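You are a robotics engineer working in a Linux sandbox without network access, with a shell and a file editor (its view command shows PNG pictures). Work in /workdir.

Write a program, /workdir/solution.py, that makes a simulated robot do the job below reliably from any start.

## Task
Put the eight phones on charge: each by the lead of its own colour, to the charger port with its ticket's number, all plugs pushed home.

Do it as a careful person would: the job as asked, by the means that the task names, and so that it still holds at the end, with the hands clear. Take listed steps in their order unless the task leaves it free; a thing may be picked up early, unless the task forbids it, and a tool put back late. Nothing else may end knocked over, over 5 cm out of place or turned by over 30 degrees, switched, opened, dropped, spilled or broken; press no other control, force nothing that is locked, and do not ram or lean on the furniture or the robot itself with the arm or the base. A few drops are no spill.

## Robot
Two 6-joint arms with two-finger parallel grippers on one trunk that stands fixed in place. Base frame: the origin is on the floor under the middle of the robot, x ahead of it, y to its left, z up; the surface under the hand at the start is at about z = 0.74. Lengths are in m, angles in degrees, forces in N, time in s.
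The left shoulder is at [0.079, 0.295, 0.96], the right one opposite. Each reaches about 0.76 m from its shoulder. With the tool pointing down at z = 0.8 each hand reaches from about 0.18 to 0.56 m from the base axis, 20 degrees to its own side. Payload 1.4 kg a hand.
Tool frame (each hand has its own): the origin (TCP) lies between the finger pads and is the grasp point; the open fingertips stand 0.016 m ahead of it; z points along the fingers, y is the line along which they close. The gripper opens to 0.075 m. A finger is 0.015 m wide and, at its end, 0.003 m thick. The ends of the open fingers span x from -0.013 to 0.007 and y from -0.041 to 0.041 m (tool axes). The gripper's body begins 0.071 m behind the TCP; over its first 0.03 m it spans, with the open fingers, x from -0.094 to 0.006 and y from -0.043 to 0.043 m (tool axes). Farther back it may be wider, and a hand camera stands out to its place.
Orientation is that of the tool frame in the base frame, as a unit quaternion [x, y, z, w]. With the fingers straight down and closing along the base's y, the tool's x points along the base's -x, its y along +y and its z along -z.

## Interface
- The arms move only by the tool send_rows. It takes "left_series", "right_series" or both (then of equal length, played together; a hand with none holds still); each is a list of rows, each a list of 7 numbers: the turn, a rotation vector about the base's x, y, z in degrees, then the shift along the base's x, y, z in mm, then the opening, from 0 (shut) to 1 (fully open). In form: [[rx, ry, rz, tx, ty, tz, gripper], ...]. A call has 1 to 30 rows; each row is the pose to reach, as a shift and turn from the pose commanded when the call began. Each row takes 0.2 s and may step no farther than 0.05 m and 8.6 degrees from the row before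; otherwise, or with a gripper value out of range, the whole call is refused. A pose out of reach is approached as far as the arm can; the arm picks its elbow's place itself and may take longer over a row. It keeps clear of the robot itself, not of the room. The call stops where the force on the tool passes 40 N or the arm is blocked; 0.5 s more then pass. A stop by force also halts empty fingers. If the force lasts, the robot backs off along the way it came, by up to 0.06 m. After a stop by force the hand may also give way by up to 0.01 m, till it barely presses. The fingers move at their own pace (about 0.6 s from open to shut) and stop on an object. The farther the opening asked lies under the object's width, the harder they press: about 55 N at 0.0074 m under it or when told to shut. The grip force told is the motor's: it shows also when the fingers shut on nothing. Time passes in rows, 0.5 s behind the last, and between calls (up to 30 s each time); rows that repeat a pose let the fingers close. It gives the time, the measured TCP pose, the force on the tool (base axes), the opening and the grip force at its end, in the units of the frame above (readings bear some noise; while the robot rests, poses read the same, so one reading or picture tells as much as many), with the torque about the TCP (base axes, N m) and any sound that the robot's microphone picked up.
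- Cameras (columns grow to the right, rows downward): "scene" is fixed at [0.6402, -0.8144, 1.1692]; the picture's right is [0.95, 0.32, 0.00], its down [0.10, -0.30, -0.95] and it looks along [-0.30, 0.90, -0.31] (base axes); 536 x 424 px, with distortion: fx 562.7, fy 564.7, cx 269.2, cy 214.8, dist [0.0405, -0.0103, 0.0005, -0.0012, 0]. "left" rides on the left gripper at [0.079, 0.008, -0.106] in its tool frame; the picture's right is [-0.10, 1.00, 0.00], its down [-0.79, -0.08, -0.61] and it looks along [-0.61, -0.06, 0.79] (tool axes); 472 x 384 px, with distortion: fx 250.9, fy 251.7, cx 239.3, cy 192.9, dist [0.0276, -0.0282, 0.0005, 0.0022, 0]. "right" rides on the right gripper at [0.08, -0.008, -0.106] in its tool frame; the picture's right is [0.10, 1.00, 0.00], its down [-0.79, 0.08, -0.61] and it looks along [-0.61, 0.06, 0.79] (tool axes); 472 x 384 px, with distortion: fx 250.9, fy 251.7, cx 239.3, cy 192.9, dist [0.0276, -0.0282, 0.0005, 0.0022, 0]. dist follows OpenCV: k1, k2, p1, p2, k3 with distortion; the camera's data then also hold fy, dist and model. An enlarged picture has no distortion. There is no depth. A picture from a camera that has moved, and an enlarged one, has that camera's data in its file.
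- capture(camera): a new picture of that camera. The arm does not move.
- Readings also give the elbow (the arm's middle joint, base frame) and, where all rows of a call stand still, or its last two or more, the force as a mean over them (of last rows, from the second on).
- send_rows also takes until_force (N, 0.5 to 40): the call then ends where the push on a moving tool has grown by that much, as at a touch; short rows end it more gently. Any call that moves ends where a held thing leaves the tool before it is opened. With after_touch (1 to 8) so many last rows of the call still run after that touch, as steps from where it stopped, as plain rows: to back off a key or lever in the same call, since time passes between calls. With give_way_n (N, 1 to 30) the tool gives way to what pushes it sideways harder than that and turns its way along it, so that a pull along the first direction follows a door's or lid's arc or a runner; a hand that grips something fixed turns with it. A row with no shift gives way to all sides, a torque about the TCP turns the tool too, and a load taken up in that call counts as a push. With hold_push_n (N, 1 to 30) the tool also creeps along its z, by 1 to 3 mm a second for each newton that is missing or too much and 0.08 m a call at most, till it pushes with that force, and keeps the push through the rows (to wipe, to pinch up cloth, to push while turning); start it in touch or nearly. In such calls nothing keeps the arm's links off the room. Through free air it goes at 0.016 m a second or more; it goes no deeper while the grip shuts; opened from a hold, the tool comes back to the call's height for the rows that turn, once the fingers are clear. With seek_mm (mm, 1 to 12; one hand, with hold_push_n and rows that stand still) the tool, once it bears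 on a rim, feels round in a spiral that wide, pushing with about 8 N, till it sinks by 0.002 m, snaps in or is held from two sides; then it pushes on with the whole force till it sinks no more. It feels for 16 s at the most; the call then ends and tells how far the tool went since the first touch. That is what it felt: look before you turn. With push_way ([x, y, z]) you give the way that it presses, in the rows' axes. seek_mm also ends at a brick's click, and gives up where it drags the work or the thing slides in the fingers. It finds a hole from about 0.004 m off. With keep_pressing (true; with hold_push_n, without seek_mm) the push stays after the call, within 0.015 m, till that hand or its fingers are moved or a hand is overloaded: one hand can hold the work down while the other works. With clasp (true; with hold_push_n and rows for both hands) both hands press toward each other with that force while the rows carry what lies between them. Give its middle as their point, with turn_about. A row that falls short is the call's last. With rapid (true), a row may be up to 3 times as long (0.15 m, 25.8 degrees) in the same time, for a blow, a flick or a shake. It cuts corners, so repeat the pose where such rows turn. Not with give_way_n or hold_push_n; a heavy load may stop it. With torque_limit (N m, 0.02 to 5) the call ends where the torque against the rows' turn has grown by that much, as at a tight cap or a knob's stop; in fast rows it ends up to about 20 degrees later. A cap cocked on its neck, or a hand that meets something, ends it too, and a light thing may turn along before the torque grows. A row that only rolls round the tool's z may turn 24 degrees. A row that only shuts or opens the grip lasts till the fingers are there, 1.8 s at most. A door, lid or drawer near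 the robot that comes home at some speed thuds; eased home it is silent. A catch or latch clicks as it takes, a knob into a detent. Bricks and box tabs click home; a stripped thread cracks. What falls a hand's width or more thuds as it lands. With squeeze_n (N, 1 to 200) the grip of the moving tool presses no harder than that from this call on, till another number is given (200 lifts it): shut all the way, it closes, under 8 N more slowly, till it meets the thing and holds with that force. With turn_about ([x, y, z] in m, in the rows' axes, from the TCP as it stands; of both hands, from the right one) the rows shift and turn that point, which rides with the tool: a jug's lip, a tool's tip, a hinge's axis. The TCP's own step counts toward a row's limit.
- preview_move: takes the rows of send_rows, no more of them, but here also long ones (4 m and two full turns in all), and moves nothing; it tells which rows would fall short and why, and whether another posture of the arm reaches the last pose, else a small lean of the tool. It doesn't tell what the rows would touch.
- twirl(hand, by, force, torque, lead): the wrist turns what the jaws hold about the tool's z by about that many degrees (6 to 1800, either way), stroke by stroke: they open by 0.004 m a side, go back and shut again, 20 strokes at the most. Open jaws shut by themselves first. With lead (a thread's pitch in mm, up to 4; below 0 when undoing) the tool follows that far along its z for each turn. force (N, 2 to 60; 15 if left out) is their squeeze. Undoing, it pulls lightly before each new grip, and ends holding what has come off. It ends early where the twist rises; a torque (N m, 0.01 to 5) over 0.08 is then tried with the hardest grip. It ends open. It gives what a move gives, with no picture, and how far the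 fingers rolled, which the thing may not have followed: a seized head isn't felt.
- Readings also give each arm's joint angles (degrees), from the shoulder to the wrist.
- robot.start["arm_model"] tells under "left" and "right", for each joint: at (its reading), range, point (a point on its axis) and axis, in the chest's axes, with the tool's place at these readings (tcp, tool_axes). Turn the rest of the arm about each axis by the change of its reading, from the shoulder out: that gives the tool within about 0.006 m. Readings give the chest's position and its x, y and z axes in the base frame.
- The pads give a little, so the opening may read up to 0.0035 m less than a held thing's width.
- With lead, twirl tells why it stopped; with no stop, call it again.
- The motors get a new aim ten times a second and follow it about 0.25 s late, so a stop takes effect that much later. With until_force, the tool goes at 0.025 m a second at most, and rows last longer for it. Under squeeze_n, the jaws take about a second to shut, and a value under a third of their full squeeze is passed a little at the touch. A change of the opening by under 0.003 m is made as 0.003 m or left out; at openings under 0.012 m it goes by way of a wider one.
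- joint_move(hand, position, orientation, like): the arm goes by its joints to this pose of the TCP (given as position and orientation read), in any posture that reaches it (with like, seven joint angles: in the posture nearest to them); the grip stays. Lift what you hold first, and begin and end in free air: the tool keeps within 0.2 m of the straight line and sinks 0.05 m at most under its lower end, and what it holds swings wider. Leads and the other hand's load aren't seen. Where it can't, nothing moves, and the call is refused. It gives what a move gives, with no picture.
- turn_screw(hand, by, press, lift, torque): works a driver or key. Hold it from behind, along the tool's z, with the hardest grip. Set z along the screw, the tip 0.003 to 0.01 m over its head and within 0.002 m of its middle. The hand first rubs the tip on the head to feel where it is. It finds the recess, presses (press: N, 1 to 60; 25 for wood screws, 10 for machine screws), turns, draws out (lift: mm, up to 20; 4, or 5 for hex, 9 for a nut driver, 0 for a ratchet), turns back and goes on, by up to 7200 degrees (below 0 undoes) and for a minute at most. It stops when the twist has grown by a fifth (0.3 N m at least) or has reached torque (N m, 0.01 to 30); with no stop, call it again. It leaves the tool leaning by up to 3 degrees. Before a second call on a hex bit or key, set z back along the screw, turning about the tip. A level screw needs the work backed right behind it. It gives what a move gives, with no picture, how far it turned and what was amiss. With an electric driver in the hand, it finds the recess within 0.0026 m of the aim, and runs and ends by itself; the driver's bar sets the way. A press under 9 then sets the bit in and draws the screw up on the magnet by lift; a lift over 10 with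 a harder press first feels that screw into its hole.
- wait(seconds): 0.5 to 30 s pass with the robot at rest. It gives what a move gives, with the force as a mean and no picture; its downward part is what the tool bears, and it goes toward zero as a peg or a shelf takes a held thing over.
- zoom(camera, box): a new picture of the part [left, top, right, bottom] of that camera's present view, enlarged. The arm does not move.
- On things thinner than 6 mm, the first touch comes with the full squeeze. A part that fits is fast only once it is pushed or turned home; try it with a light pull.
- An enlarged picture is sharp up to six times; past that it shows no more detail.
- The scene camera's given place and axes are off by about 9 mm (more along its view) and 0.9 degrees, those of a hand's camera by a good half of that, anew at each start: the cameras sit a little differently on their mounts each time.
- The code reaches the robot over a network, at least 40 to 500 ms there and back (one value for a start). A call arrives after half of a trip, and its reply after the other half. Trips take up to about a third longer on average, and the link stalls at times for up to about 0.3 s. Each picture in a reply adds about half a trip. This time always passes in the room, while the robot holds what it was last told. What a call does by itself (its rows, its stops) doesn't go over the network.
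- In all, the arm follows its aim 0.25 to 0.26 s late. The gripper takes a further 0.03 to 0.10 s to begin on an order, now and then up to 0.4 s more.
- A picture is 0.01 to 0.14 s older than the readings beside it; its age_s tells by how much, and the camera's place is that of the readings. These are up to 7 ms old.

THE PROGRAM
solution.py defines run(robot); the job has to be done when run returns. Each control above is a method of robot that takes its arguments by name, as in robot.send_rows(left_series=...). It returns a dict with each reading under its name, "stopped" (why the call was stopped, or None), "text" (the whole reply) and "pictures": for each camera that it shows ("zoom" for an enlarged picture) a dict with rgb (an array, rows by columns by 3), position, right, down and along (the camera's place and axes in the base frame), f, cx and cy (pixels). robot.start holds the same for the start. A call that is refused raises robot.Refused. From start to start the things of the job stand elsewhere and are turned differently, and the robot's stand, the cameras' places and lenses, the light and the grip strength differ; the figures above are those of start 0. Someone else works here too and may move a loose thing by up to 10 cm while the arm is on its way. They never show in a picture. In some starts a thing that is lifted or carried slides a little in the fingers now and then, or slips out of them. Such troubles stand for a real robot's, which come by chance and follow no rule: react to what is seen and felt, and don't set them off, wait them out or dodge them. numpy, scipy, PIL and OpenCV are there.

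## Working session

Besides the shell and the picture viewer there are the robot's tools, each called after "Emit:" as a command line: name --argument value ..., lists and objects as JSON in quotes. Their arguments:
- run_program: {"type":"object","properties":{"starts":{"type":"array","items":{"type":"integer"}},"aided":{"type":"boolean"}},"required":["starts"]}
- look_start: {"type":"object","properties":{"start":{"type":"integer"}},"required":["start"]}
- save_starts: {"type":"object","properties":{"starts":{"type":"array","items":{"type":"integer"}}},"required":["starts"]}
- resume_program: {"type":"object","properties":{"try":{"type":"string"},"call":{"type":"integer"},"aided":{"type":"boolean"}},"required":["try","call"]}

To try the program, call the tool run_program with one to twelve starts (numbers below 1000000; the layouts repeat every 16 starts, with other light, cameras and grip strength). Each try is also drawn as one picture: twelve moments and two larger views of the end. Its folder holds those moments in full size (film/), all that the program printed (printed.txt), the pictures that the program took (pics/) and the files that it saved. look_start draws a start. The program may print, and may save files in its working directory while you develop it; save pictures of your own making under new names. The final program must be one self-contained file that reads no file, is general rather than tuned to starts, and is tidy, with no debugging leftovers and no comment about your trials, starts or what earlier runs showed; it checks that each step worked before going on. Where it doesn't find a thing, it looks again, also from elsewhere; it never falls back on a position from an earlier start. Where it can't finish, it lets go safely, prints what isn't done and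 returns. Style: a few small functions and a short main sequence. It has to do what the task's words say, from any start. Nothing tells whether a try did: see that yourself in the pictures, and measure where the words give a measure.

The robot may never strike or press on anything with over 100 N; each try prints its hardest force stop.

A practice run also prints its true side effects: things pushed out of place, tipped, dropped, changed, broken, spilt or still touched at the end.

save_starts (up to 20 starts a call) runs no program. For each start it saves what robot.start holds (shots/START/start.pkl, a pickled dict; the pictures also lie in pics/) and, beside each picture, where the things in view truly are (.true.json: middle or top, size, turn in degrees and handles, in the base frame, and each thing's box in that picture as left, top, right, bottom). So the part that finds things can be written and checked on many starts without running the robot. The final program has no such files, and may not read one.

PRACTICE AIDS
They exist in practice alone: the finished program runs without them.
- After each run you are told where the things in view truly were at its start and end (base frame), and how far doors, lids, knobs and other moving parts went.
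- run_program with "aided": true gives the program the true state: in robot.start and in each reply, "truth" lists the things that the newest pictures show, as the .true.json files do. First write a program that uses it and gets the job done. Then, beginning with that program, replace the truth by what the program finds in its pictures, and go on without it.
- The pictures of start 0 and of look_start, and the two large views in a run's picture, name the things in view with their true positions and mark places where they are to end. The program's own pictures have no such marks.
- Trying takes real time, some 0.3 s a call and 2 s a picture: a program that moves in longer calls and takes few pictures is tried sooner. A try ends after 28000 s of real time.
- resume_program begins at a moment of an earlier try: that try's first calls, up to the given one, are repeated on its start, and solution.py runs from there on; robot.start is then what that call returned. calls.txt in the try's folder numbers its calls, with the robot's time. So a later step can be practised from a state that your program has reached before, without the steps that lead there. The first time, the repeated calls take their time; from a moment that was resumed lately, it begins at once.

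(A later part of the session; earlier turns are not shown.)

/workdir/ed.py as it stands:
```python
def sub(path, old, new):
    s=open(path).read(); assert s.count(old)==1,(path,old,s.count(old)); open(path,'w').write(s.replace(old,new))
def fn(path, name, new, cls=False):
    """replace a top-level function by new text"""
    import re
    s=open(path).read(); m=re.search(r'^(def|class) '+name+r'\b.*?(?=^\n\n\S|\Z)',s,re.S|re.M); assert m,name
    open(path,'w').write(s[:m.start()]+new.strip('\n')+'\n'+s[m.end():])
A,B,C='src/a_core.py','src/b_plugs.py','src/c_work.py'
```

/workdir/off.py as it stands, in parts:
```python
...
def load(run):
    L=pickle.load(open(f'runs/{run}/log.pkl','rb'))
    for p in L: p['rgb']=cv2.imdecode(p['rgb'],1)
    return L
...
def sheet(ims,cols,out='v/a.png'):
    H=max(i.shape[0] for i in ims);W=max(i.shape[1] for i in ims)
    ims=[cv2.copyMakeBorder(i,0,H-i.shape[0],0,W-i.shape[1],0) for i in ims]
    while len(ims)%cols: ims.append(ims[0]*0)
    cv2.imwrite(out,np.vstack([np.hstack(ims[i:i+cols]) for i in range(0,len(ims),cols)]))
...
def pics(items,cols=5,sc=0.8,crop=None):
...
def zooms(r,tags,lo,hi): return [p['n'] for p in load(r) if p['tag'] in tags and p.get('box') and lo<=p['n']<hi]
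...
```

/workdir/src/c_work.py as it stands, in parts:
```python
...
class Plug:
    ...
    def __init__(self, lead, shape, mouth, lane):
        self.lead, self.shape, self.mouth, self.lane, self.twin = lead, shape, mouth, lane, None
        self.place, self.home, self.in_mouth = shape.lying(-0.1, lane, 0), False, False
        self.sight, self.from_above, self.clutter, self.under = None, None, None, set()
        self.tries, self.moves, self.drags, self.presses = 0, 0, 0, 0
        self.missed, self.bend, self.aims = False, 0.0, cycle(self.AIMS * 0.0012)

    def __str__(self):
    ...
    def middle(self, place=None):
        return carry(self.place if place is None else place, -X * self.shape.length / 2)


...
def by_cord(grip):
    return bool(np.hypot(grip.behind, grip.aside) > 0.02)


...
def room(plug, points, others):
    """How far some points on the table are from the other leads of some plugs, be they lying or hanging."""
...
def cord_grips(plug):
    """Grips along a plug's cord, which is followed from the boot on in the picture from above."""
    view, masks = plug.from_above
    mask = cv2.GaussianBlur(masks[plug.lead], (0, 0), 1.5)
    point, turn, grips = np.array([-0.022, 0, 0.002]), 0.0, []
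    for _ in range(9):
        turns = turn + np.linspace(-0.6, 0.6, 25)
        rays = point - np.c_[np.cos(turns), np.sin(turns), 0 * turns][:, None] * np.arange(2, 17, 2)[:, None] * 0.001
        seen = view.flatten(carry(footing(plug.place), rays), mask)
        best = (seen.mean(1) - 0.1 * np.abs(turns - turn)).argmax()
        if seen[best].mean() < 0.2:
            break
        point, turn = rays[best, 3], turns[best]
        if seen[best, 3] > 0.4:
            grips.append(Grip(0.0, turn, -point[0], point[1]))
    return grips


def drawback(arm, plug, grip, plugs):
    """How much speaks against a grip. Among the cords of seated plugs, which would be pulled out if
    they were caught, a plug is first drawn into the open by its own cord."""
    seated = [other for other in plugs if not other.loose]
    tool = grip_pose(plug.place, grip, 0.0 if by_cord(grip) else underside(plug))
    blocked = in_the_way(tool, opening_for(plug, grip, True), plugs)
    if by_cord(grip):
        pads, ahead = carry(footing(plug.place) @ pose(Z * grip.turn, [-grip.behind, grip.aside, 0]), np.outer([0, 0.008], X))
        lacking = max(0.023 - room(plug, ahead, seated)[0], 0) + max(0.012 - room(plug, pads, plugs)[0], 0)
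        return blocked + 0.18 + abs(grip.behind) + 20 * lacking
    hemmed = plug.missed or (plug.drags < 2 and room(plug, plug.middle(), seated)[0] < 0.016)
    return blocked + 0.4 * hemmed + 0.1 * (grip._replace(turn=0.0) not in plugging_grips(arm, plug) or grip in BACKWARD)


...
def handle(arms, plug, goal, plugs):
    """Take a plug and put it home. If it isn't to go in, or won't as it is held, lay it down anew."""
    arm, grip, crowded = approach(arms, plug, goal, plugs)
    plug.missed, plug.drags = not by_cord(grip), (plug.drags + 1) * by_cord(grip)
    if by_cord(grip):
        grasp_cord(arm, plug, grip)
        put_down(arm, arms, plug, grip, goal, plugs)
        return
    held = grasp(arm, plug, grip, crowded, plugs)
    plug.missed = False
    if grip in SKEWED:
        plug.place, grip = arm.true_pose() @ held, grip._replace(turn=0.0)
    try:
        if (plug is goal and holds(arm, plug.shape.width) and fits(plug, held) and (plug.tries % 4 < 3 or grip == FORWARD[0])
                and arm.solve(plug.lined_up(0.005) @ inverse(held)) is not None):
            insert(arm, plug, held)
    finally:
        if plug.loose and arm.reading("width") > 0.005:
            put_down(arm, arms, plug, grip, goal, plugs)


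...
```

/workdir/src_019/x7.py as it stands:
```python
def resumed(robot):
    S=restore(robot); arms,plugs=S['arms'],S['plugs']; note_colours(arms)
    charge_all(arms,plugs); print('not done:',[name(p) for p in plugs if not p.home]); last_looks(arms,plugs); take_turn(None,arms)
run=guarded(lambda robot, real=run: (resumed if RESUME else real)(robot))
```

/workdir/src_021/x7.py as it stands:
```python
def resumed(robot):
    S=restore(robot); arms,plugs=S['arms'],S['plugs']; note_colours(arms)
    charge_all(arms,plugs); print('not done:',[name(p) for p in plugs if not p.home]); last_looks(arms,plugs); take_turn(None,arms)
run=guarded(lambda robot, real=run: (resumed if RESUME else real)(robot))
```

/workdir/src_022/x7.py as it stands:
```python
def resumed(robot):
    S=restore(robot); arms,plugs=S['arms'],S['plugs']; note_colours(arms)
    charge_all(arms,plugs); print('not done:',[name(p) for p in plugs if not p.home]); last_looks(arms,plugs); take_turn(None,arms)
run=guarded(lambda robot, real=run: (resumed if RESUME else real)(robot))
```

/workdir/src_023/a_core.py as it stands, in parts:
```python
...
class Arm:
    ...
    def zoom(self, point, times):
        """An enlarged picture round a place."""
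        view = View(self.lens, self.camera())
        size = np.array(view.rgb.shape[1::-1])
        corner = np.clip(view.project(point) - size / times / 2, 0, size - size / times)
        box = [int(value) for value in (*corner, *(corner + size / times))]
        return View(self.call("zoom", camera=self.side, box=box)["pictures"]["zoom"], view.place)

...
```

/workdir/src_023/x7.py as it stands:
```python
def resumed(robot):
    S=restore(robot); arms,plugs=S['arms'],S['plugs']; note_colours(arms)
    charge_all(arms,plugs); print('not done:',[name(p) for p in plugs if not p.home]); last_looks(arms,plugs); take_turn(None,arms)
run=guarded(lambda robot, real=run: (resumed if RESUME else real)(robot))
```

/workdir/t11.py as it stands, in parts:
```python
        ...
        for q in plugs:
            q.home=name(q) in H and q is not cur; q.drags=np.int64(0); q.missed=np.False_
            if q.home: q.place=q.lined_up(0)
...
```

```bash
cd /workdir && ls -d runs/024* && for d in runs/024*; do echo $d $(ls $d | tr '\n' ' '); done; df -h /workdir /tmp | cat; du -sh runs; free -m | head -2; python3 summ.py 024_start81 024_start82 024_start86 024_start90 | cut -c1-300
```

```text
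runs/024_start80
runs/024_start81
runs/024_start82
runs/024_start84
runs/024_start85
runs/024_start86
runs/024_start90
runs/024_start91
runs/024_start92
runs/024_start93
runs/024_start94
runs/024_start95
runs/024_start80 notes.txt pics printed.txt saved.pkl solution.py
runs/024_start81 calls.txt film film.png log.pkl notes.txt pics printed.txt saved.pkl solution.py
runs/024_start82 calls.txt film film.png log.pkl notes.txt pics printed.txt saved.pkl solution.py
runs/024_start84 notes.txt pics printed.txt saved.pkl solution.py
runs/024_start85 notes.txt pics printed.txt saved.pkl solution.py
runs/024_start86 calls.txt film film.png log.pkl notes.txt pics printed.txt saved.pkl solution.py
runs/024_start90 calls.txt film film.png log.pkl notes.txt pics printed.txt saved.pkl solution.py
runs/024_start91 notes.txt pics printed.txt saved.pkl solution.py
runs/024_start92 notes.txt pics printed.txt saved.pkl solution.py
runs/024_start93 notes.txt pics printed.txt saved.pkl solution.py
runs/024_start94 notes.txt pics printed.txt saved.pkl solution.py
runs/024_start95 notes.txt pics printed.txt saved.pkl solution.py
Filesystem      Size  Used Avail Use% Mounted on
/dev/vda        252G   11G   71G  14% /
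/dev/vda        252G   11G   71G  14% /
9.2G	runs
               total        used        free      shared  buff/cache   available
Mem:            3984         376        3515          13         345        3608
## 024_start81
 bluW pinW [104] whiW S.87 H.92 L.91 w15.8 h.83 h.88 P26[-0.1,-2.9,3.1] h.92 P20!
 purW [186] oraW S.88 G0/-6/78r14 w1.9 PUT(-77,-312,-10,r0) <[198] ['stopped in row 9 : the held thing left the tool> <'stopped in row 9 : the held thing left the tool>
[198] oraW:0.4 S.9 C1.0 G0/-3/30r15 w1.4 PUT(-107,-291,-3,r0)
 pinS:0.7 [244] oraW:0.7 S.9 C1.0 H1.0 L1.0 w15.8 h1.0 h1.0 P26[5.3,-2.2,5.6] h.9 P9[-4.6,-0.3,1.3] <[291] ['stopped in row 5 : the held thing left the tool> h.26 <'it sits badly in the fingers')>
[295] oraW:1.0 S.89 C1.0
[295] redW:1.6 S.88 G0/3/38r10 w1.2 PUT(-117,198,-10,r0)
 redW:0.4 redS:0.8 yelW:1.6 [407] greW S.71 C.99~16
 yelS:0.7 [442] greW S.74 C.63 H.69 L.72 dn[-1.5,-1.6,4.2] w15.6 SNAG101 <"it wasn't taken cleanly")>
[458] greW:0.4 S.72 C.62~13 H.66 L.73 dn[-1.5,-1.3,3.9] w15.6 SNAG101 <"it wasn't taken cleanly")>
[474] greW:0.7 S.73 C.93~16 H.91 L.75 dn[-0.7,-1.2,6.2] w15.4 SNAG92 <"it wasn't taken cleanly")>
[490] greW:1.0 S.73 C.83 G0/26/91r12 w1.2 PUT(-161,157,-94,r0)
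[503] greW:1.3 S.66 C.68~16 G0/-6/78r3 w1.2 PUT(-143,179,-57,r0)
 greW:1.6 [548] greS:0.8 S.78 C.82 G0/26/52r5 w1.4 PUT(-124,122,64,r0)
 whiS:0.9 [596] bluS:1.0 S.8 C.8 G0/0/86r10 w1.2 PUT(-119,234,-28,r0)
[609] greS:1.1 S.85 C.73 G0/-18/0 H.96 L.95 w12.0 PUT(-71,99,45,r0)
 bluS:1.3 greS:1.5 oraW:2.5 [726] purS:0.8 S.76 C.79 G0/0/78r9 w1.9 PUT(-59,-237,-34,r0)
 oraS:1.0 [771] purS:1.2 S.78 C.82 G0/-3/70r5 w2.2 PUT(-99,-257,-32,r0)
 purS:1.5 INSPECT 0.2 0.4 0.4 0.3 0.4 0.3 0.5 0.5 0.7 0.4 0.6 0.6 -0.7 1.0 1.0 0.5
## 024_start82
 bluW redW yelW (pinW) [136] greS>greW S.87 G21/0/2 H1.0 L1.0 w11.8 PUT(-49,-6,-30,r0)
 greW [189] pinW S.89 G0/-14/30r15 w3.3 PUT(-87,-40,0,r0)
 whiW purW oraW pinW:0.4 pinS:0.8 yelS:0.8 greS:0.8 oraS:0.9 [457] purS:0.9 S.78 C.83 G0/-3/70r9 w1.1 PUT(-118,-265,-23,r0)
[470] whiS:0.9 S.88 G0/-6/38r15 w1.1 PUT(-48,-174,-20,r0)
[482] redS:0.9 S.76 C.88 G0/-6/70r11 w1.1 PUT(-117,138,-11,r0)
[499] bluS:0.9 S.77 C.49 S.46 C.45 S.4 C.18 S.88 H1.0 L1.0 w11.8 h.85 h.86 P22!
 purS:1.2 whiS:1.2 redS:1.2 INSPECT 0.3 0.1 0.5 0.1 0.5 0.4 0.1 0.5 0.8 0.9 1.0 1.0 0.6 0.8 1.0 0.8
## 024_start86
[44] bluS>bluW S.88 G12/0/4 H.93 L1.0 w11.9 PUT(-49,234,-30,r0)
 bluW pinW whiW purW yelW:0.6 [216] pinS:0.7 S.8 C1.0
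[216] greW S.74 C.91~6^-4 <BACK pinS False> H1.0 L1.0 w11.6 h.84 h.88 P20!
 redW:1.6 yelS:0.8 greW greS:0.8 [378] redS:0.9 S.71 C.67 H.63 L.86 w11.6 SNAG74 <"it wasn't taken cleanly")>
[394] bluS:0.9 S.87 G0/0/30r15 w4.1 PUT(-58,246,-20,r0)
[406] redS:1.2 S.8 C.94 G0/-9/86r13 w1.4 PUT(-87,128,-11,r0)
 bluS:1.2 redS:1.5 oraW:1.6 (oraS:1.0) purS:0.9 [551] whiS:0.8 S.89 G0/-3/30r10 w3.5 PUT(-92,-190,-50,r0)
 oraS:0.9 whiS:1.2 INSPECT 0.3 0.4 0.6 0.3 0.4 0.0 0.1 0.7 0.0 0.1 0.1 0.0 0.5 0.4 0.6 0.4
## 024_start90
 bluW (redW) pinW whiW purW [172] oraW S.91 G0/9/30r14 w4.0 PUT(-99,-304,30,r0)
 oraW:0.4 pinS:0.8 oraS:0.9 [281] purS:0.9 S.77 C.84 G0/0/62r8 w1.4 PUT(-99,-267,-33,r0)
[294] greW>yelW:1.1 S.92 G12/0/4 H1.0 L1.0 w15.8 PUT(-97,140,0,r0)
 (yelW:0.6) [311] redW S.88 <BACK yelW False> H1.0 L1.0 w15.8 h.9 h.9 P20!
[345] purS:1.2 S.89 C.99 G0/0/38r7 w1.4 PUT(-100,-269,-42,r0)
 purS:1.5 redW:1.6 yelS:0.8 greW greS:0.8 whiS:0.9 [550] redS:0.9 S.78 C.88 G0/-6/78r10 w1.4 PUT(-118,116,-20,r0)
 redS:1.2 bluS:0.9 INSPECT 0.4 0.6 0.8 0.6 0.5 0.3 0.6 0.9 0.5 0.5 0.4 0.3 0.3 0.4 0.5 0.2
```

```bash
cd /workdir && for s in 80 81 82 84 85 86 90 91 92 93 94 95; do d=runs/024_start$s; echo $s begun $(stat -c %y $d/solution.py | cut -c12-19) notes $(stat -c %y $d/notes.txt | cut -c12-19) lastpic $(ls -t $d/pics | head -1) $(stat -c %y $d/pics/$(ls -t $d/pics | head -1) | cut -c12-19) printed: $(head -c 200 $d/printed.txt); done; python3 summ.py 024_start80 024_start84 024_start85 024_start91 024_start92 024_start93 024_start94 024_start95 | cut -c1-250
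```

```text
80 begun 12:00:47 notes 12:31:50 lastpic 000_left.json 00:00:00 printed:
81 begun 12:00:08 notes 13:26:26 lastpic 000_left.json 00:00:00 printed: tries 14 moves 0
82 begun 11:59:24 notes 13:11:20 lastpic 000_left.json 00:00:00 printed: tries 4 moves 0
84 begun 11:59:23 notes 12:31:46 lastpic 000_left.json 00:00:00 printed:
85 begun 11:59:57 notes 12:31:11 lastpic 000_left.json 00:00:00 printed:
86 begun 11:59:23 notes 13:10:15 lastpic 000_left.json 00:00:00 printed: tries 4 moves 0
90 begun 12:00:38 notes 13:11:50 lastpic 000_left.json 00:00:00 printed: tries 4 moves 0
91 begun 12:00:36 notes 12:31:19 lastpic 000_left.json 00:00:00 printed:
92 begun 12:00:35 notes 12:29:05 lastpic 000_left.json 00:00:00 printed:
93 begun 11:59:20 notes 12:32:46 lastpic 000_left.json 00:00:00 printed:
94 begun 12:00:00 notes 12:30:48 lastpic 000_left.json 00:00:00 printed:
95 begun 12:00:00 notes 12:31:14 lastpic 000_left.json 00:00:00 printed:
## 024_start80
 bluW pinW whiW purW [168] oraW S.92 G0/6/30r12 w4.3 PUT(-107,-280,0,r0)
 oraW:0.4 pinS:0.8 oraS:0.9 [274] purS:0.9 S.78 C.85 G0/-3/70r10 dn[0.8,-0.1,2.6] w1.5 PUT(-109,-266,-29,r0)
[287] purS:1.2 S.89 C1.0 G12/18/4 H1.0 L1.0 w11.9 h1.0 h1.0 P20!
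 redW:1.6 (greW>yelW:2.1) redS:0.8 [385] greW>yelW:2.1 S.88 G12/0/4 H.93 L1.0 w15.9 PUT(-107,150,0,r0)
 (greS>yelW:1.6) yelW:1.1 yelS:0.8 greW [499] greS:0.8 S.9 G12/0/4 H1.0 G21/0/2 H1.0 L1.0 w11.8 h.88 h.97 P20!
 whiS:0.9 [568] bluS:0.9 S.93 G0/-3/30r6 w1.1 PUT(-114,209,-60,r0)
## 024_start84
 bluW redW yelW (greS>greW) [136] pinS>pinW S.93 G12/0/4 H.93 L1.0 dn[-0.6,1.4,2.9] w11.9 PUT(-47,-93,-15,r0)
 pinW whiW purW [252] oraW S.89 G0/-11/30r15 w3.7 PUT(-97,-288,10,r0)
 oraW:0.4 pinS:0.8 (yelS:0.8) [329] redS:0.8 S.88 <BACK yelS False> H1.0 L1.0 w11.9 h.87 h.89 P24!
[366] greS>greW S.86 G12/0/4 H1.0 L1.0 w11.9 PUT(-49,-6,-30,r0)
 greW greS:0.8 oraS:0.9 [479] purS:0.9 S.8 C.85 G0/-3/62r8 w1.0 PUT(-109,-276,-30,r0)
 whiS:0.9 [524] redS:0.9 S.74 C.8 G0/-3/70r12 w1.4 PUT(-108,114,-26,r0)
[537] bluS:0.9 S.58 C.41~13 S.43 C.38 S.41 C.45~21 S.59 C.72~7^2 G0/34/29r29 w1.7 PUT(-47,272,10,r0)
 purS:1.2
## 024_start85
 bluW [74] redW S.84 G0/-6/46r10 w1.1 PUT(-87,200,0,r0)
[86] pinS>pinW S.91 G21/0/2 H1.0 L1.0 w11.5 PUT(-47,-103,-15,r0)
 pinW whiW purW [198] oraW S.91 G0/-3/30r11 w3.6 PUT(-107,-300,0,r0)
[210] redS>redW:0.4 S.82 G12/0/4 H1.0 L1.0 w11.9 PUT(-47,137,-15,r0)
 redW:0.4 oraW:0.4 yelW:0.6 (yelS:0.8) [326] redS:0.8 S.83 <BACK yelS False> H1.0 L1.0 w11.5 h.87 h.87 P22!
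 greW [392] greS:0.8 S.89 G21/0/2 H1.0 L1.0 w11.5 PUT(-67,103,75,r0)
 (oraS:0.9) [408] whiS:0.9 S.87 G0/-3/46r16 w1.1 PUT(-58,-164,-20,r0)
[424] pinS:0.9 S.87 H1.0 G0/-3/30r8 dn[0.4,0.5,3.4] w1.8 PUT(-48,-85,-22,r0)
[443] redS:0.9 S.74 C.73^-2 G0/0/62r8 w1.4 PUT(-108,124,-26,r0)
 oraS:1.0 [489] purS:0.9 S.89 G0/3/54r0 w1.4 PUT(-100,-268,-40,r0)
 bluS:1.0 pinS:1.1 [566] purS:1.2 S.9 C.99 G0/0/46r4 w1.4 PUT(-100,-268,-39,r0)
## 024_start91
 bluW redW pinW [136] whiW S.87 G0/6/38r12 w1.7 PUT(-97,-122,-10,r0)
[149] purW [150]short S.9 H1.0 L1.0 w15.6 h.98 h.98 P22!
 oraW whiW:0.4 pinS:0.8 redS:0.8 oraS:0.9 [343] purS:0.9 S.8 C.88 G0/-3/70r9 w1.4 PUT(-128,-264,-19,r0)
[356] greW>yelW:1.1 S.86 G12/0/4 H.94 L1.0 w16.0 PUT(-99,166,30,r0)
 yelW:0.6 yelS:0.7 greW greS:0.8 whiS:0.9 [531] bluS:0.9 S.75 C.69 G0/-3/86r9 w1.7 PUT(-97,228,-7,r0)
[544] purS:1.2 S.9 C.99 G12/0/4 H1.0 L1.0 w11.9 h.94 h.96 P20!
## 024_start92
 bluW redW yelW (pinW) greW pinW whiW purW oraW [295] pinS:0.8 S.61 C.62^3 G21/0/2 H1.0~6^-3 H1.0 L1.0 w11.6 h.79 h.88 P20!
[334] redS:0.8 S.86 G0/-3/54r14 w1.7 PUT(-168,177,-80,r0)
 (oraS:0.9) purS:0.8 [382] oraS:0.9 S.85 G0/6/30r4 w3.6 PUT(-96,-342,-70,r0)
 greS:0.9 [427] whiS:1.0 S.88 H1.0 L1.0 dn[1.0,-1.5,2.7] w11.6 h.85 h.88 P20!
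[460] redS:1.1 S.82 C.9^4 G0/3/46r4 w1.7 PUT(-171,187,-93,r0)
 oraS:1.2
## 024_start93
[44] bluS>bluW S.89 G12/0/4 H1.0 L1.0 w11.7 PUT(-57,240,0,r0)
 bluW redW pinW [152] whiW S.85 G0/-6/38r10 w1.5 PUT(-67,-128,10,r0)
[165] purS>purW S.89 G12/0/4 H1.0 L1.0 w11.7 PUT(-67,-253,-15,r0)
 purW oraW whiW:0.4 pinS:0.8 redS:0.8 oraS:0.9 [375] purS:0.9 S.76 C.9 G0/-3/78r9 w1.5 PUT(-88,-275,-25,r0)
 greW:1.1 (greS:0.8) [420] yelW S.9 G0/-9/62r9 w1.8 PUT(-87,80,0,r0)
 yelW:0.4 [468] yelS:0.7 S.87 G0/-3/78r15 w1.2 PUT(-94,9,-60,r0)
[480] bluS:0.9 S.8 C.92 G0/-3/86r11 w1.2 PUT(-78,196,-20,r0)
[493] whiS:1.1 S.86 G0/-9/86r8 w1.5 PUT(-57,-170,0,r0)
[507] yelS:1.1 S.86 C.94 G0/3/78r14 w1.2 PUT(-94,8,-63,r0)
[520] bluS:1.1 S.92 C1.0 G0/0/30r14 w3.9 PUT(-158,197,-82,r0)
[533] purS:1.2 S.86 C.98 G12/0/4 H.94 L1.0 w12.0 h.76 h.99 P20!
[566] whiS:1.4 S.83 C.95
[566] greS:0.9 S.92 <BACK whiS False> H.99 L1.0 w11.7 h.88 h.88 P20!
## 024_start94
[44] redS>redW S.87 G12/0/4 H1.0 L1.0 w11.6 PUT(-89,144,-30,r0)
 redW [89] pinS>pinW S.88 G21/0/2 H1.0 L1.0 w11.6 PUT(-49,-96,-30,r0)
 pinW [139] whiW S.87 G0/0/30r14 w3.6 PUT(-88,-116,20,r0)
 purW [183] oraW S.92 G0/3/54r15 w1.6 PUT(-157,-280,0,r0)
 whiW:0.4 oraW:0.4 pinS:0.8 oraS:0.9 [326] purS:0.9 S.81 G0/0/78r4 w0.8 PUT(-68,-314,-20,r0)
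 (greW>yelW:1.1) [338] bluS>bluW S.92 G12/0/4 H.95 L1.0 w12.0 PUT(-99,276,30,r0)
 bluW (greW>yelW:1.1) redS:0.8 [423] greW>yelW:1.1 S.88 G12/0/4 H.95 L1.0 w16.0 PUT(-99,166,30,r0)
 yelW:0.6 yelS:0.7 greW greS:0.8 [563] whiS:0.9 S.83 G0/-11/93r12 w1.2 PUT(-67,-170,0,r0)
## 024_start95
[44] bluW S.93 G12/0/4 H1.0 L1.0 w15.9 h.81 h.8 P22!
 redW yelW (pinS>pinW) [137] greW S.71 C.98~15 H.85 L.83 dn[0.7,-0.4,2.8] w15.9 SNAG84 <"it wasn't taken cleanly")>
[156] pinS>pinW S.92 G12/0/4 H1.0 L1.0 w11.8 PUT(-47,-90,0,r0)
 pinW whiW [237] purW S.9 G0/9/30r13 w3.3 PUT(-77,-210,0,r0)
 oraW [280] greW:0.4 S.74 C.66~16
[280] purW:0.4 S.9 C.99
 yelS:0.8 [322] greW:0.4 S.73 C.53 S.68 C.57~13 S.68 C.59 H.59~13 L.67~14 dn[9.5,-1.2,4.7] w0.0 dn[8.4,-3.3,5.3] w0.0 <"it wasn't taken cleanly")>
[363] greW:0.7 S.66 C.81 H.81 L.63 dn[4.0,-1.4,6.4] w15.5 SNAG129 <"it wasn't taken cleanly")>
[379] greW:1.0 S.71 C.84 H.83 L.6 dn[4.6,-1.5,4.8] w15.5 SNAG170 <"it wasn't taken cleanly")>
[395] greW:1.3 S.77 C.82 H.76 L.79 dn[6.9,-2.3,4.5] w15.5 SNAG82 <"it wasn't taken cleanly")>
[411] greW:1.6 S.89 C.92 H.85 L.55~11 dn[0.7,-1.1,6.8] w1.9 <"it wasn't taken cleanly")>
[426] greW:1.9 S.78 C.86 H.93 L.86 dn[4.2,0.3,4.2] w15.5 h1.0 h1.0 P26!
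 whiS:0.9 [494] greS:0.9 S.89 G0/11/53r8 w1.5 PUT(-104,101,60,r0)
```

```bash
cd /workdir && python3 - <<'E'
from off import *
r='024_start81'
pics([(r,zooms(r,('table','check','snag'),407,530))],cols=6,sc=0.6)
E
ls runs/024_start95/pics | wc -l; ls runs/024_start81/pics | sed -n '1,12p' | tr '\n' ' '; ls runs/024_start81/pics | wc -l
```

```text
440
000_left.json 000_left.png 000_right.json 000_right.png 000_scene.json 000_scene.png 004_left.json 004_left.png 006_zoom.json 006_zoom.png 007_left.json 007_left.png 686
```

View /workdir/v/a.png

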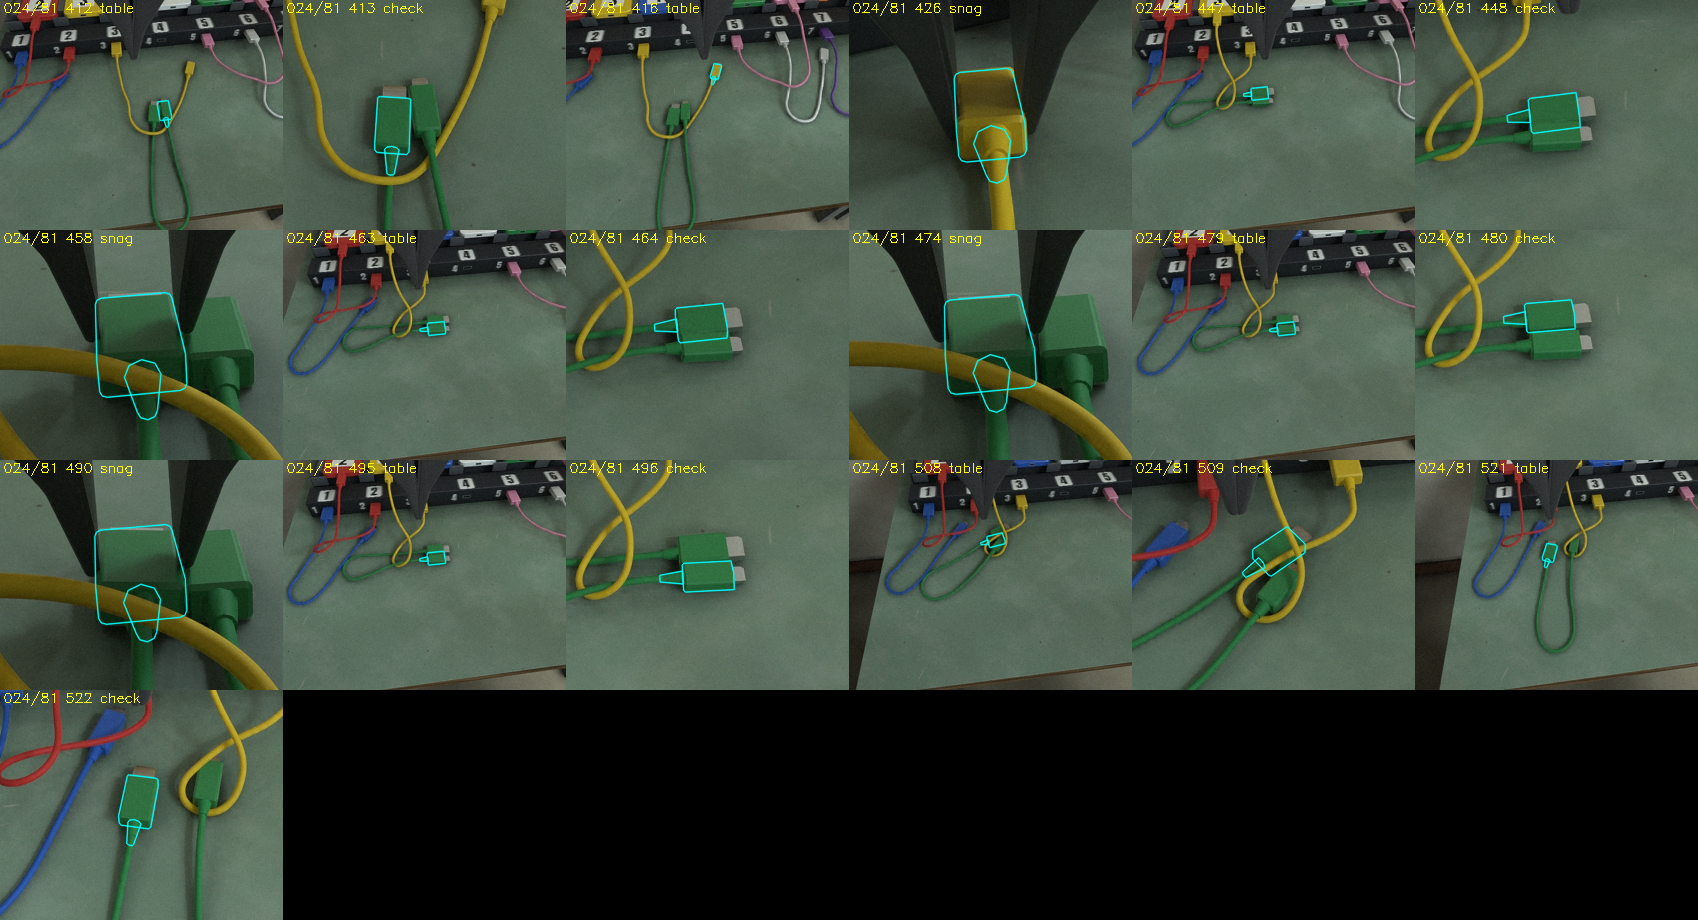

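```bash
cd /workdir && python3 - <<'E'
from off import *
import glob,json,os
fs=sorted(glob.glob('runs/024_start95/pics/*zoom.png'))
ims=[]
for f in fs:
    n=int(os.path.basename(f)[:3])
    if 137<=n<160 or 280<=n<292 or 322<=n<440:
        j=json.load(open(f[:-3]+'json'))
        im=cv2.imread(f)[::-1,::-1]; im=cv2.resize(im,None,fx=.45,fy=.45,interpolation=cv2.INTER_AREA); cv2.putText(im,str(n),(3,12),0,.45,(0,255,255)); ims.append(im)
print(len(ims)); sheet(ims,8)
E
```

```text
36
```

View /workdir/v/a.png

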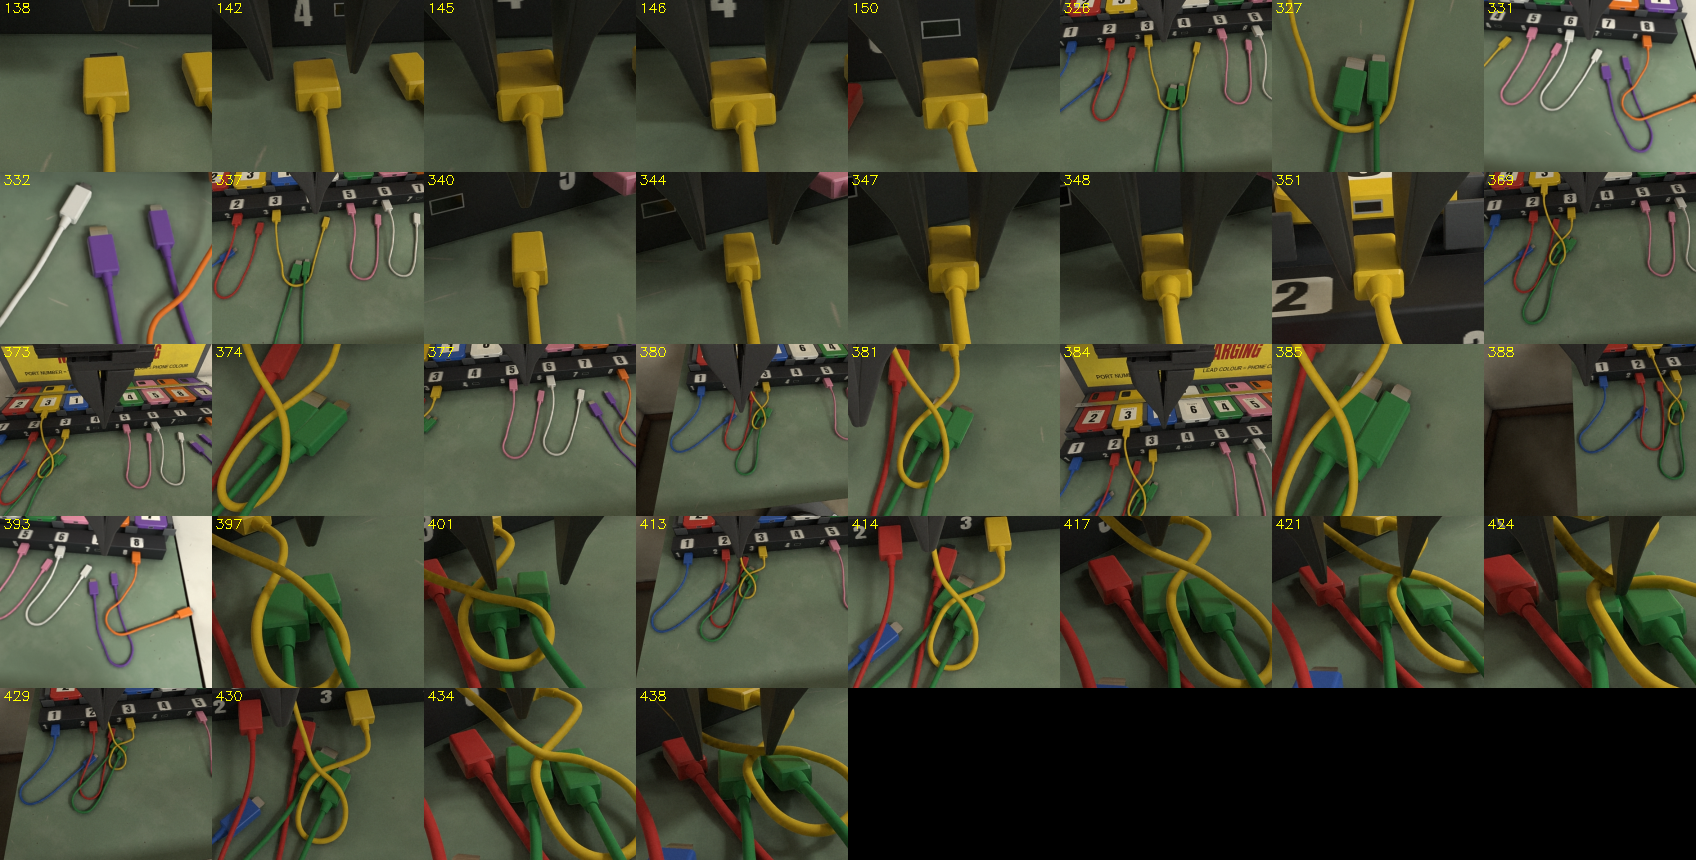

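```bash
cd /workdir && python3 - <<'E'
from ed import *
sub(C,"""        self.tries, self.moves, self.drags, self.presses = 0, 0, 0, 0
        self.missed, self.bend, self.aims = False, 0.0, cycle(self.AIMS * 0.0012)
""","""        self.tries, self.moves, self.drags, self.misses, self.presses = 0, 0, 0, 0, 0
        self.bend, self.aims = 0.0, cycle(self.AIMS * 0.0012)
""")
sub(C,"""    hemmed = plug.missed or (plug.drags < 2 and room(plug, plug.middle(), seated)[0] < 0.016)
    return blocked + 0.4 * hemmed + 0.1""","""    hemmed = plug.drags < 2 and room(plug, plug.middle(), seated)[0] < 0.016
    return blocked + 0.4 * max(hemmed, min(plug.misses, 2)) + 0.1""")
sub(C,"""    plug.missed, plug.drags = not by_cord(grip), (plug.drags + 1) * by_cord(grip)
""","""    plug.drags, plug.misses = (plug.drags + 1, 0) if by_cord(grip) else (0, plug.misses + 1)
""")
sub(C,"    plug.missed = False\n","    plug.misses = 0\n")
sub(C,"    for _ in range(9):\n        turns","    for _ in range(11):\n        turns")
E
sed -i 's/q.missed=np.False_/q.misses=0/' t11.py; python3 t11.py 024_start81 | cut -c1-600; ./mk.sh src/x7.py; rm -rf runs/00* runs/01[0-3]* runs/020* runs/022*; du -sh runs
```

```text
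024_start81 567whiS 0/-11/110 r10.0 | 614greS 0/-18/0 r58.8
7.9G	runs
```

Emit:
run_program --starts '[100,101,107,108,109,111]'

```text
start 100: the program ran to its end; ended at 1301 s after 944 calls; force stops 0; side effects: none; picture: runs/025_start100/film.png
truly, at the start (base frame, m): red charging lead middle [0.26, 0.246, 0.742]; red wide plug middle [0.331, 0.297, 0.745], turned -67.0 degrees; red slim plug middle [0.345, 0.26, 0.744], turned -67.0 degrees; yellow charging lead middle [0.262, 0.119, 0.743]; yellow wide plug middle [0.345, 0.133, 0.745], turned -96.0 degrees; yellow slim plug middle [0.347, 0.094, 0.744], turned -97.0 degrees; blue charging lead middle [0.268, 0.401, 0.742]; blue wide plug middle [0.353, 0.417, 0.745], turned -93.0 degrees; blue slim plug middle [0.35, 0.377, 0.744], turned -93.0 degrees; white charging lead middle [0.293, -0.026, 0.742]; white wide plug middle [0.38, -0.022, 0.745], turned -100.0 degrees; white slim plug middle [0.371, -0.061, 0.744], turned -100.0 degrees; green charging lead middle [0.333, 0.141, 0.742]; green wide plug middle [0.42, 0.156, 0.745], turned -93.0 degrees; green slim plug middle [0.414, 0.117, 0.744], turned -93.0 degrees; pink charging lead middle [0.341, 0.049, 0.742]
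truly, at the end (base frame, m): red charging lead middle [0.407, 0.344, 0.777]; red wide plug middle [0.454, 0.294, 0.76], turned -90.0 degrees; red slim plug middle [0.497, 0.348, 0.798], turned -90.0 degrees; yellow charging lead middle [0.406, 0.261, 0.783]; yellow wide plug middle [0.454, 0.212, 0.761], turned -91.0 degrees; yellow slim plug middle [0.497, 0.266, 0.798], turned -90.0 degrees; blue charging lead middle [0.414, 0.271, 0.77]; blue wide plug middle [0.454, 0.375, 0.759], turned -87.0 degrees; blue slim plug middle [0.497, 0.184, 0.798], turned -90.0 degrees; white charging lead middle [0.405, 0.043, 0.781]; white wide plug middle [0.454, -0.034, 0.76], turned -92.0 degrees; white slim plug middle [0.497, 0.102, 0.798], turned -90.0 degrees; green charging lead middle [0.4, 0.064, 0.778]; green wide plug middle [0.454, 0.13, 0.76], turned -90.0 degrees; green slim plug middle [0.497, 0.02, 0.797], turned -90.0 degrees; pink charging lead middle [0.4, -0.02, 0.771]
tries 18 moves 0

start 101: the program ran to its end; ended at 1166 s after 711 calls; force stops 0; side effects: none; picture: runs/025_start101/film.png
truly, at the start (base frame, m): red charging lead middle [0.371, 0.289, 0.742]; red wide plug middle [0.457, 0.305, 0.745], turned -92.0 degrees; red slim plug middle [0.454, 0.265, 0.744], turned -92.0 degrees; yellow charging lead middle [0.302, 0.102, 0.742]; yellow wide plug middle [0.388, 0.115, 0.745], turned -95.0 degrees; yellow slim plug middle [0.383, 0.075, 0.744], turned -95.0 degrees; blue charging lead middle [0.319, 0.392, 0.742]; blue wide plug middle [0.406, 0.391, 0.745], turned -104.0 degrees; blue slim plug middle [0.395, 0.352, 0.744], turned -104.0 degrees; white charging lead middle [0.318, -0.071, 0.742];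 white wide plug middle [0.392, -0.025, 0.745], turned -71.0 degrees; white slim plug middle [0.404, -0.063, 0.744], turned -71.0 degrees; green charging lead middle [0.317, 0.232, 0.742]; green wide plug middle [0.403, 0.221, 0.745], turned -110.0 degrees; green slim plug middle [0.388, 0.184, 0.744], turned -110.0 degrees; pink charging lead middle [0.377, 0.029, 0.742]
truly, at the end (base frame, m): red charging lead middle [0.453, 0.34, 0.78]; red wide plug middle [0.504, 0.294, 0.76], turned -90.0 degrees; red slim plug middle [0.547, 0.348, 0.798], turned -90.0 degrees; yellow charging lead middle [0.456, 0.261, 0.78]; yellow wide plug middle [0.504, 0.212, 0.76], turned -90.0 degrees; yellow slim plug middle [0.547, 0.266, 0.798], turned -90.0 degrees; blue charging lead middle [0.464, 0.273, 0.774]; blue wide plug middle [0.504, 0.376, 0.76], turned -90.0 degrees; blue slim plug middle [0.547, 0.185, 0.798], turned -91.0 degrees; white charging lead middle [0.465, 0.042, 0.773]; white wide plug middle [0.505, -0.034, 0.76], turned -90.0 degrees; white slim plug middle [0.547, 0.102, 0.798], turned -90.0 degrees; green charging lead middle [0.468, 0.065, 0.78]; green wide plug middle [0.504, 0.13, 0.76], turned -89.0 degrees; green slim plug middle [0.547, 0.02, 0.797], turned -90.0 degrees; pink charging lead middle [0.45, -0.021, 0.768]
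tries 6 moves 0

start 107: the program ran to its end; ended at 859 s after 643 calls; force stops 0; side effects: none; picture: runs/025_start107/film.png
truly, at the start (base frame, m): red charging lead middle [0.361, 0.269, 0.742]; red wide plug middle [0.443, 0.301, 0.745], turned -81.0 degrees; red slim plug middle [0.446, 0.261, 0.744], turned -82.0 degrees; yellow charging lead middle [0.312, 0.122, 0.742]; yellow wide plug middle [0.398, 0.136, 0.745], turned -94.0 degrees; yellow slim plug middle [0.394, 0.097, 0.744], turned -94.0 degrees; blue charging lead middle [0.307, 0.382, 0.742]; blue wide plug middle [0.391, 0.405, 0.745], turned -88.0 degrees; blue slim plug middle [0.391, 0.365, 0.744], turned -88.0 degrees; white charging lead middle [0.363, -0.038, 0.742]; white wide plug middle [0.45, -0.028, 0.745], turned -96.0 degrees; white slim plug middle [0.444, -0.068, 0.744], turned -96.0 degrees; green charging lead middle [0.355, 0.192, 0.742]; green wide plug middle [0.435, 0.216, 0.745], turned -86.0 degrees; green slim plug middle [0.443, 0.176, 0.744], turned -91.0 degrees; pink charging lead middle [0.343, 0.025, 0.742]
truly, at the end (base frame, m): red charging lead middle [0.456, 0.344, 0.779]; red wide plug middle [0.504, 0.294, 0.76], turned -90.0 degrees; red slim plug middle [0.547, 0.348, 0.798], turned -90.0 degrees; yellow charging lead middle [0.456, 0.26, 0.78]; yellow wide plug middle [0.504, 0.212, 0.76], turned -90.0 degrees; yellow slim plug middle [0.547, 0.266, 0.798], turned -90.0 degrees; blue charging lead middle [0.465, 0.272, 0.772]; blue wide plug middle [0.504, 0.376, 0.76], turned -90.0 degrees; blue slim plug middle [0.547, 0.184, 0.797], turned -90.0 degrees; white charging lead middle [0.461, 0.044, 0.773];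 white wide plug middle [0.504, -0.034, 0.76], turned -90.0 degrees; white slim plug middle [0.547, 0.102, 0.798], turned -90.0 degrees; green charging lead middle [0.47, 0.065, 0.773]; green wide plug middle [0.504, 0.13, 0.76], turned -90.0 degrees; green slim plug middle [0.547, 0.02, 0.797], turned -90.0 degrees; pink charging lead middle [0.45, -0.02, 0.771]
tries 3 moves 0

start 108: the program ran to its end; ended at 895 s after 684 calls; force stops 0; side effects: none; picture: runs/025_start108/film.png
truly, at the start (base frame, m): red charging lead middle [0.26, 0.263, 0.742]; red wide plug middle [0.343, 0.288, 0.745], turned -86.0 degrees; red slim plug middle [0.345, 0.248, 0.744], turned -86.0 degrees; yellow charging lead middle [0.316, 0.126, 0.742]; yellow wide plug middle [0.401, 0.146, 0.745], turned -91.0 degrees; yellow slim plug middle [0.399, 0.106, 0.744], turned -91.0 degrees; blue charging lead middle [0.362, 0.32, 0.742]; blue wide plug middle [0.439, 0.355, 0.745], turned -72.0 degrees; blue slim plug middle [0.45, 0.317, 0.744], turned -72.0 degrees; white charging lead middle [0.37, -0.044, 0.742]; white wide plug middle [0.455, -0.028, 0.745], turned -92.0 degrees; white slim plug middle [0.452, -0.068, 0.744], turned -92.0 degrees; green charging lead middle [0.411, 0.169, 0.743]; green wide plug middle [0.466, 0.139, 0.745], turned -96.0 degrees; green slim plug middle [0.46, 0.099, 0.744], turned -96.0 degrees; pink charging lead middle [0.324, 0.025, 0.742]
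truly, at the end (base frame, m): red charging lead middle [0.457, 0.345, 0.776]; red wide plug middle [0.504, 0.295, 0.76], turned -91.0 degrees; red slim plug middle [0.547, 0.348, 0.797], turned -90.0 degrees; yellow charging lead middle [0.454, 0.258, 0.782]; yellow wide plug middle [0.504, 0.212, 0.76], turned -90.0 degrees; yellow slim plug middle [0.547, 0.266, 0.798], turned -90.0 degrees; blue charging lead middle [0.464, 0.274, 0.773]; blue wide plug middle [0.504, 0.376, 0.76], turned -90.0 degrees; blue slim plug middle [0.547, 0.184, 0.798], turned -90.0 degrees; white charging lead middle [0.462, 0.044, 0.773]; white wide plug middle [0.504, -0.034, 0.76], turned -90.0 degrees; white slim plug middle [0.547, 0.102, 0.798], turned -90.0 degrees; green charging lead middle [0.456, 0.08, 0.776]; green wide plug middle [0.504, 0.13, 0.76], turned -90.0 degrees; green slim plug middle [0.547, 0.02, 0.797], turned -90.0 degrees; pink charging lead middle [0.45, -0.02, 0.771]
tries 6 moves 0

start 109: the program ran to its end; ended at 981 s after 723 calls; force stops 0; side effects: none; picture: runs/025_start109/film.png
truly, at the start (base frame, m): red charging lead middle [0.292, 0.259, 0.742]; red wide plug middle [0.371, 0.296, 0.745], turned -78.0 degrees; red slim plug middle [0.379, 0.257, 0.744], turned -78.0 degrees; yellow charging lead middle [0.262, 0.132, 0.743]; yellow wide plug middle [0.349, 0.147, 0.745], turned -91.0 degrees; yellow slim plug middle [0.342, 0.106, 0.745], turned -94.0 degrees; blue charging lead middle [0.302, 0.36, 0.742]; blue wide plug middle [0.378, 0.404, 0.745], turned -73.0 degrees; blue slim plug middle [0.388, 0.365, 0.744], turned -73.0 degrees; white charging lead middle [0.33, -0.052, 0.742]; white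 wide plug middle [0.412, -0.023, 0.745], turned -83.0 degrees; white slim plug middle [0.415, -0.063, 0.744], turned -83.0 degrees; green charging lead middle [0.329, 0.101, 0.742]; green wide plug middle [0.41, 0.133, 0.745], turned -82.0 degrees; green slim plug middle [0.415, 0.093, 0.744], turned -82.0 degrees; pink charging lead middle [0.264, 0.046, 0.742]
truly, at the end (base frame, m): red charging lead middle [0.405, 0.343, 0.78]; red wide plug middle [0.454, 0.294, 0.76], turned -91.0 degrees; red slim plug middle [0.497, 0.348, 0.798], turned -90.0 degrees; yellow charging lead middle [0.403, 0.257, 0.783]; yellow wide plug middle [0.454, 0.212, 0.76], turned -90.0 degrees; yellow slim plug middle [0.497, 0.266, 0.798], turned -90.0 degrees; blue charging lead middle [0.415, 0.273, 0.772]; blue wide plug middle [0.454, 0.376, 0.76], turned -90.0 degrees; blue slim plug middle [0.497, 0.184, 0.798], turned -90.0 degrees; white charging lead middle [0.405, 0.042, 0.777]; white wide plug middle [0.454, -0.034, 0.76], turned -90.0 degrees; white slim plug middle [0.497, 0.102, 0.798], turned -90.0 degrees; green charging lead middle [0.4, 0.064, 0.775]; green wide plug middle [0.454, 0.13, 0.76], turned -90.0 degrees; green slim plug middle [0.497, 0.02, 0.797], turned -90.0 degrees; pink charging lead middle [0.399, -0.02, 0.774]
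tries 7 moves 0

start 111: the program ran to its end; ended at 1995 s after 1344 calls; force stops 0; side effects: none; picture: runs/025_start111/film.png
truly, at the start (base frame, m): red charging lead middle [0.295, 0.248, 0.742]; red wide plug middle [0.364, 0.302, 0.745], turned -65.0 degrees; red slim plug middle [0.38, 0.265, 0.744], turned -65.0 degrees; yellow charging lead middle [0.338, 0.114, 0.742]; yellow wide plug middle [0.419, 0.145, 0.745], turned -83.0 degrees; yellow slim plug middle [0.423, 0.105, 0.744], turned -83.0 degrees; blue charging lead middle [0.233, 0.354, 0.742]; blue wide plug middle [0.312, 0.391, 0.745], turned -78.0 degrees; blue slim plug middle [0.319, 0.351, 0.744], turned -78.0 degrees; white charging lead middle [0.299, -0.052, 0.742]; white wide plug middle [0.384, -0.033, 0.745], turned -90.0 degrees; white slim plug middle [0.382, -0.073, 0.744], turned -90.0 degrees; green charging lead middle [0.232, 0.15, 0.743]; green wide plug middle [0.316, 0.16, 0.745], turned -97.0 degrees; green slim plug middle [0.315, 0.119, 0.745], turned -99.0 degrees; pink charging lead middle [0.339, 0.013, 0.742]
truly, at the end (base frame, m): red charging lead middle [0.406, 0.342, 0.783]; red wide plug middle [0.454, 0.294, 0.76], turned -90.0 degrees; red slim plug middle [0.497, 0.348, 0.798], turned -90.0 degrees; yellow charging lead middle [0.424, 0.202, 0.782]; yellow wide plug middle [0.454, 0.212, 0.76], turned -90.0 degrees; yellow slim plug middle [0.497, 0.266, 0.797], turned -90.0 degrees; blue charging lead middle [0.417, 0.275, 0.777]; blue wide plug middle [0.454, 0.376, 0.76], turned -89.0 degrees; blue slim plug middle [0.497, 0.184, 0.798], turned -89.0 degrees; white charging lead middle [0.41, 0.051, 0.768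]; white wide plug middle [0.454, -0.034, 0.76], turned -90.0 degrees; white slim plug middle [0.497, 0.102, 0.797], turned 90.0 degrees; green charging lead middle [0.426, 0.105, 0.783]; green wide plug middle [0.454, 0.13, 0.759], turned -90.0 degrees; green slim plug middle [0.497, 0.02, 0.797], turned 89.0 degrees; pink charging lead middle [0.401, -0.022, 0.766]
tries 20 moves 0
```

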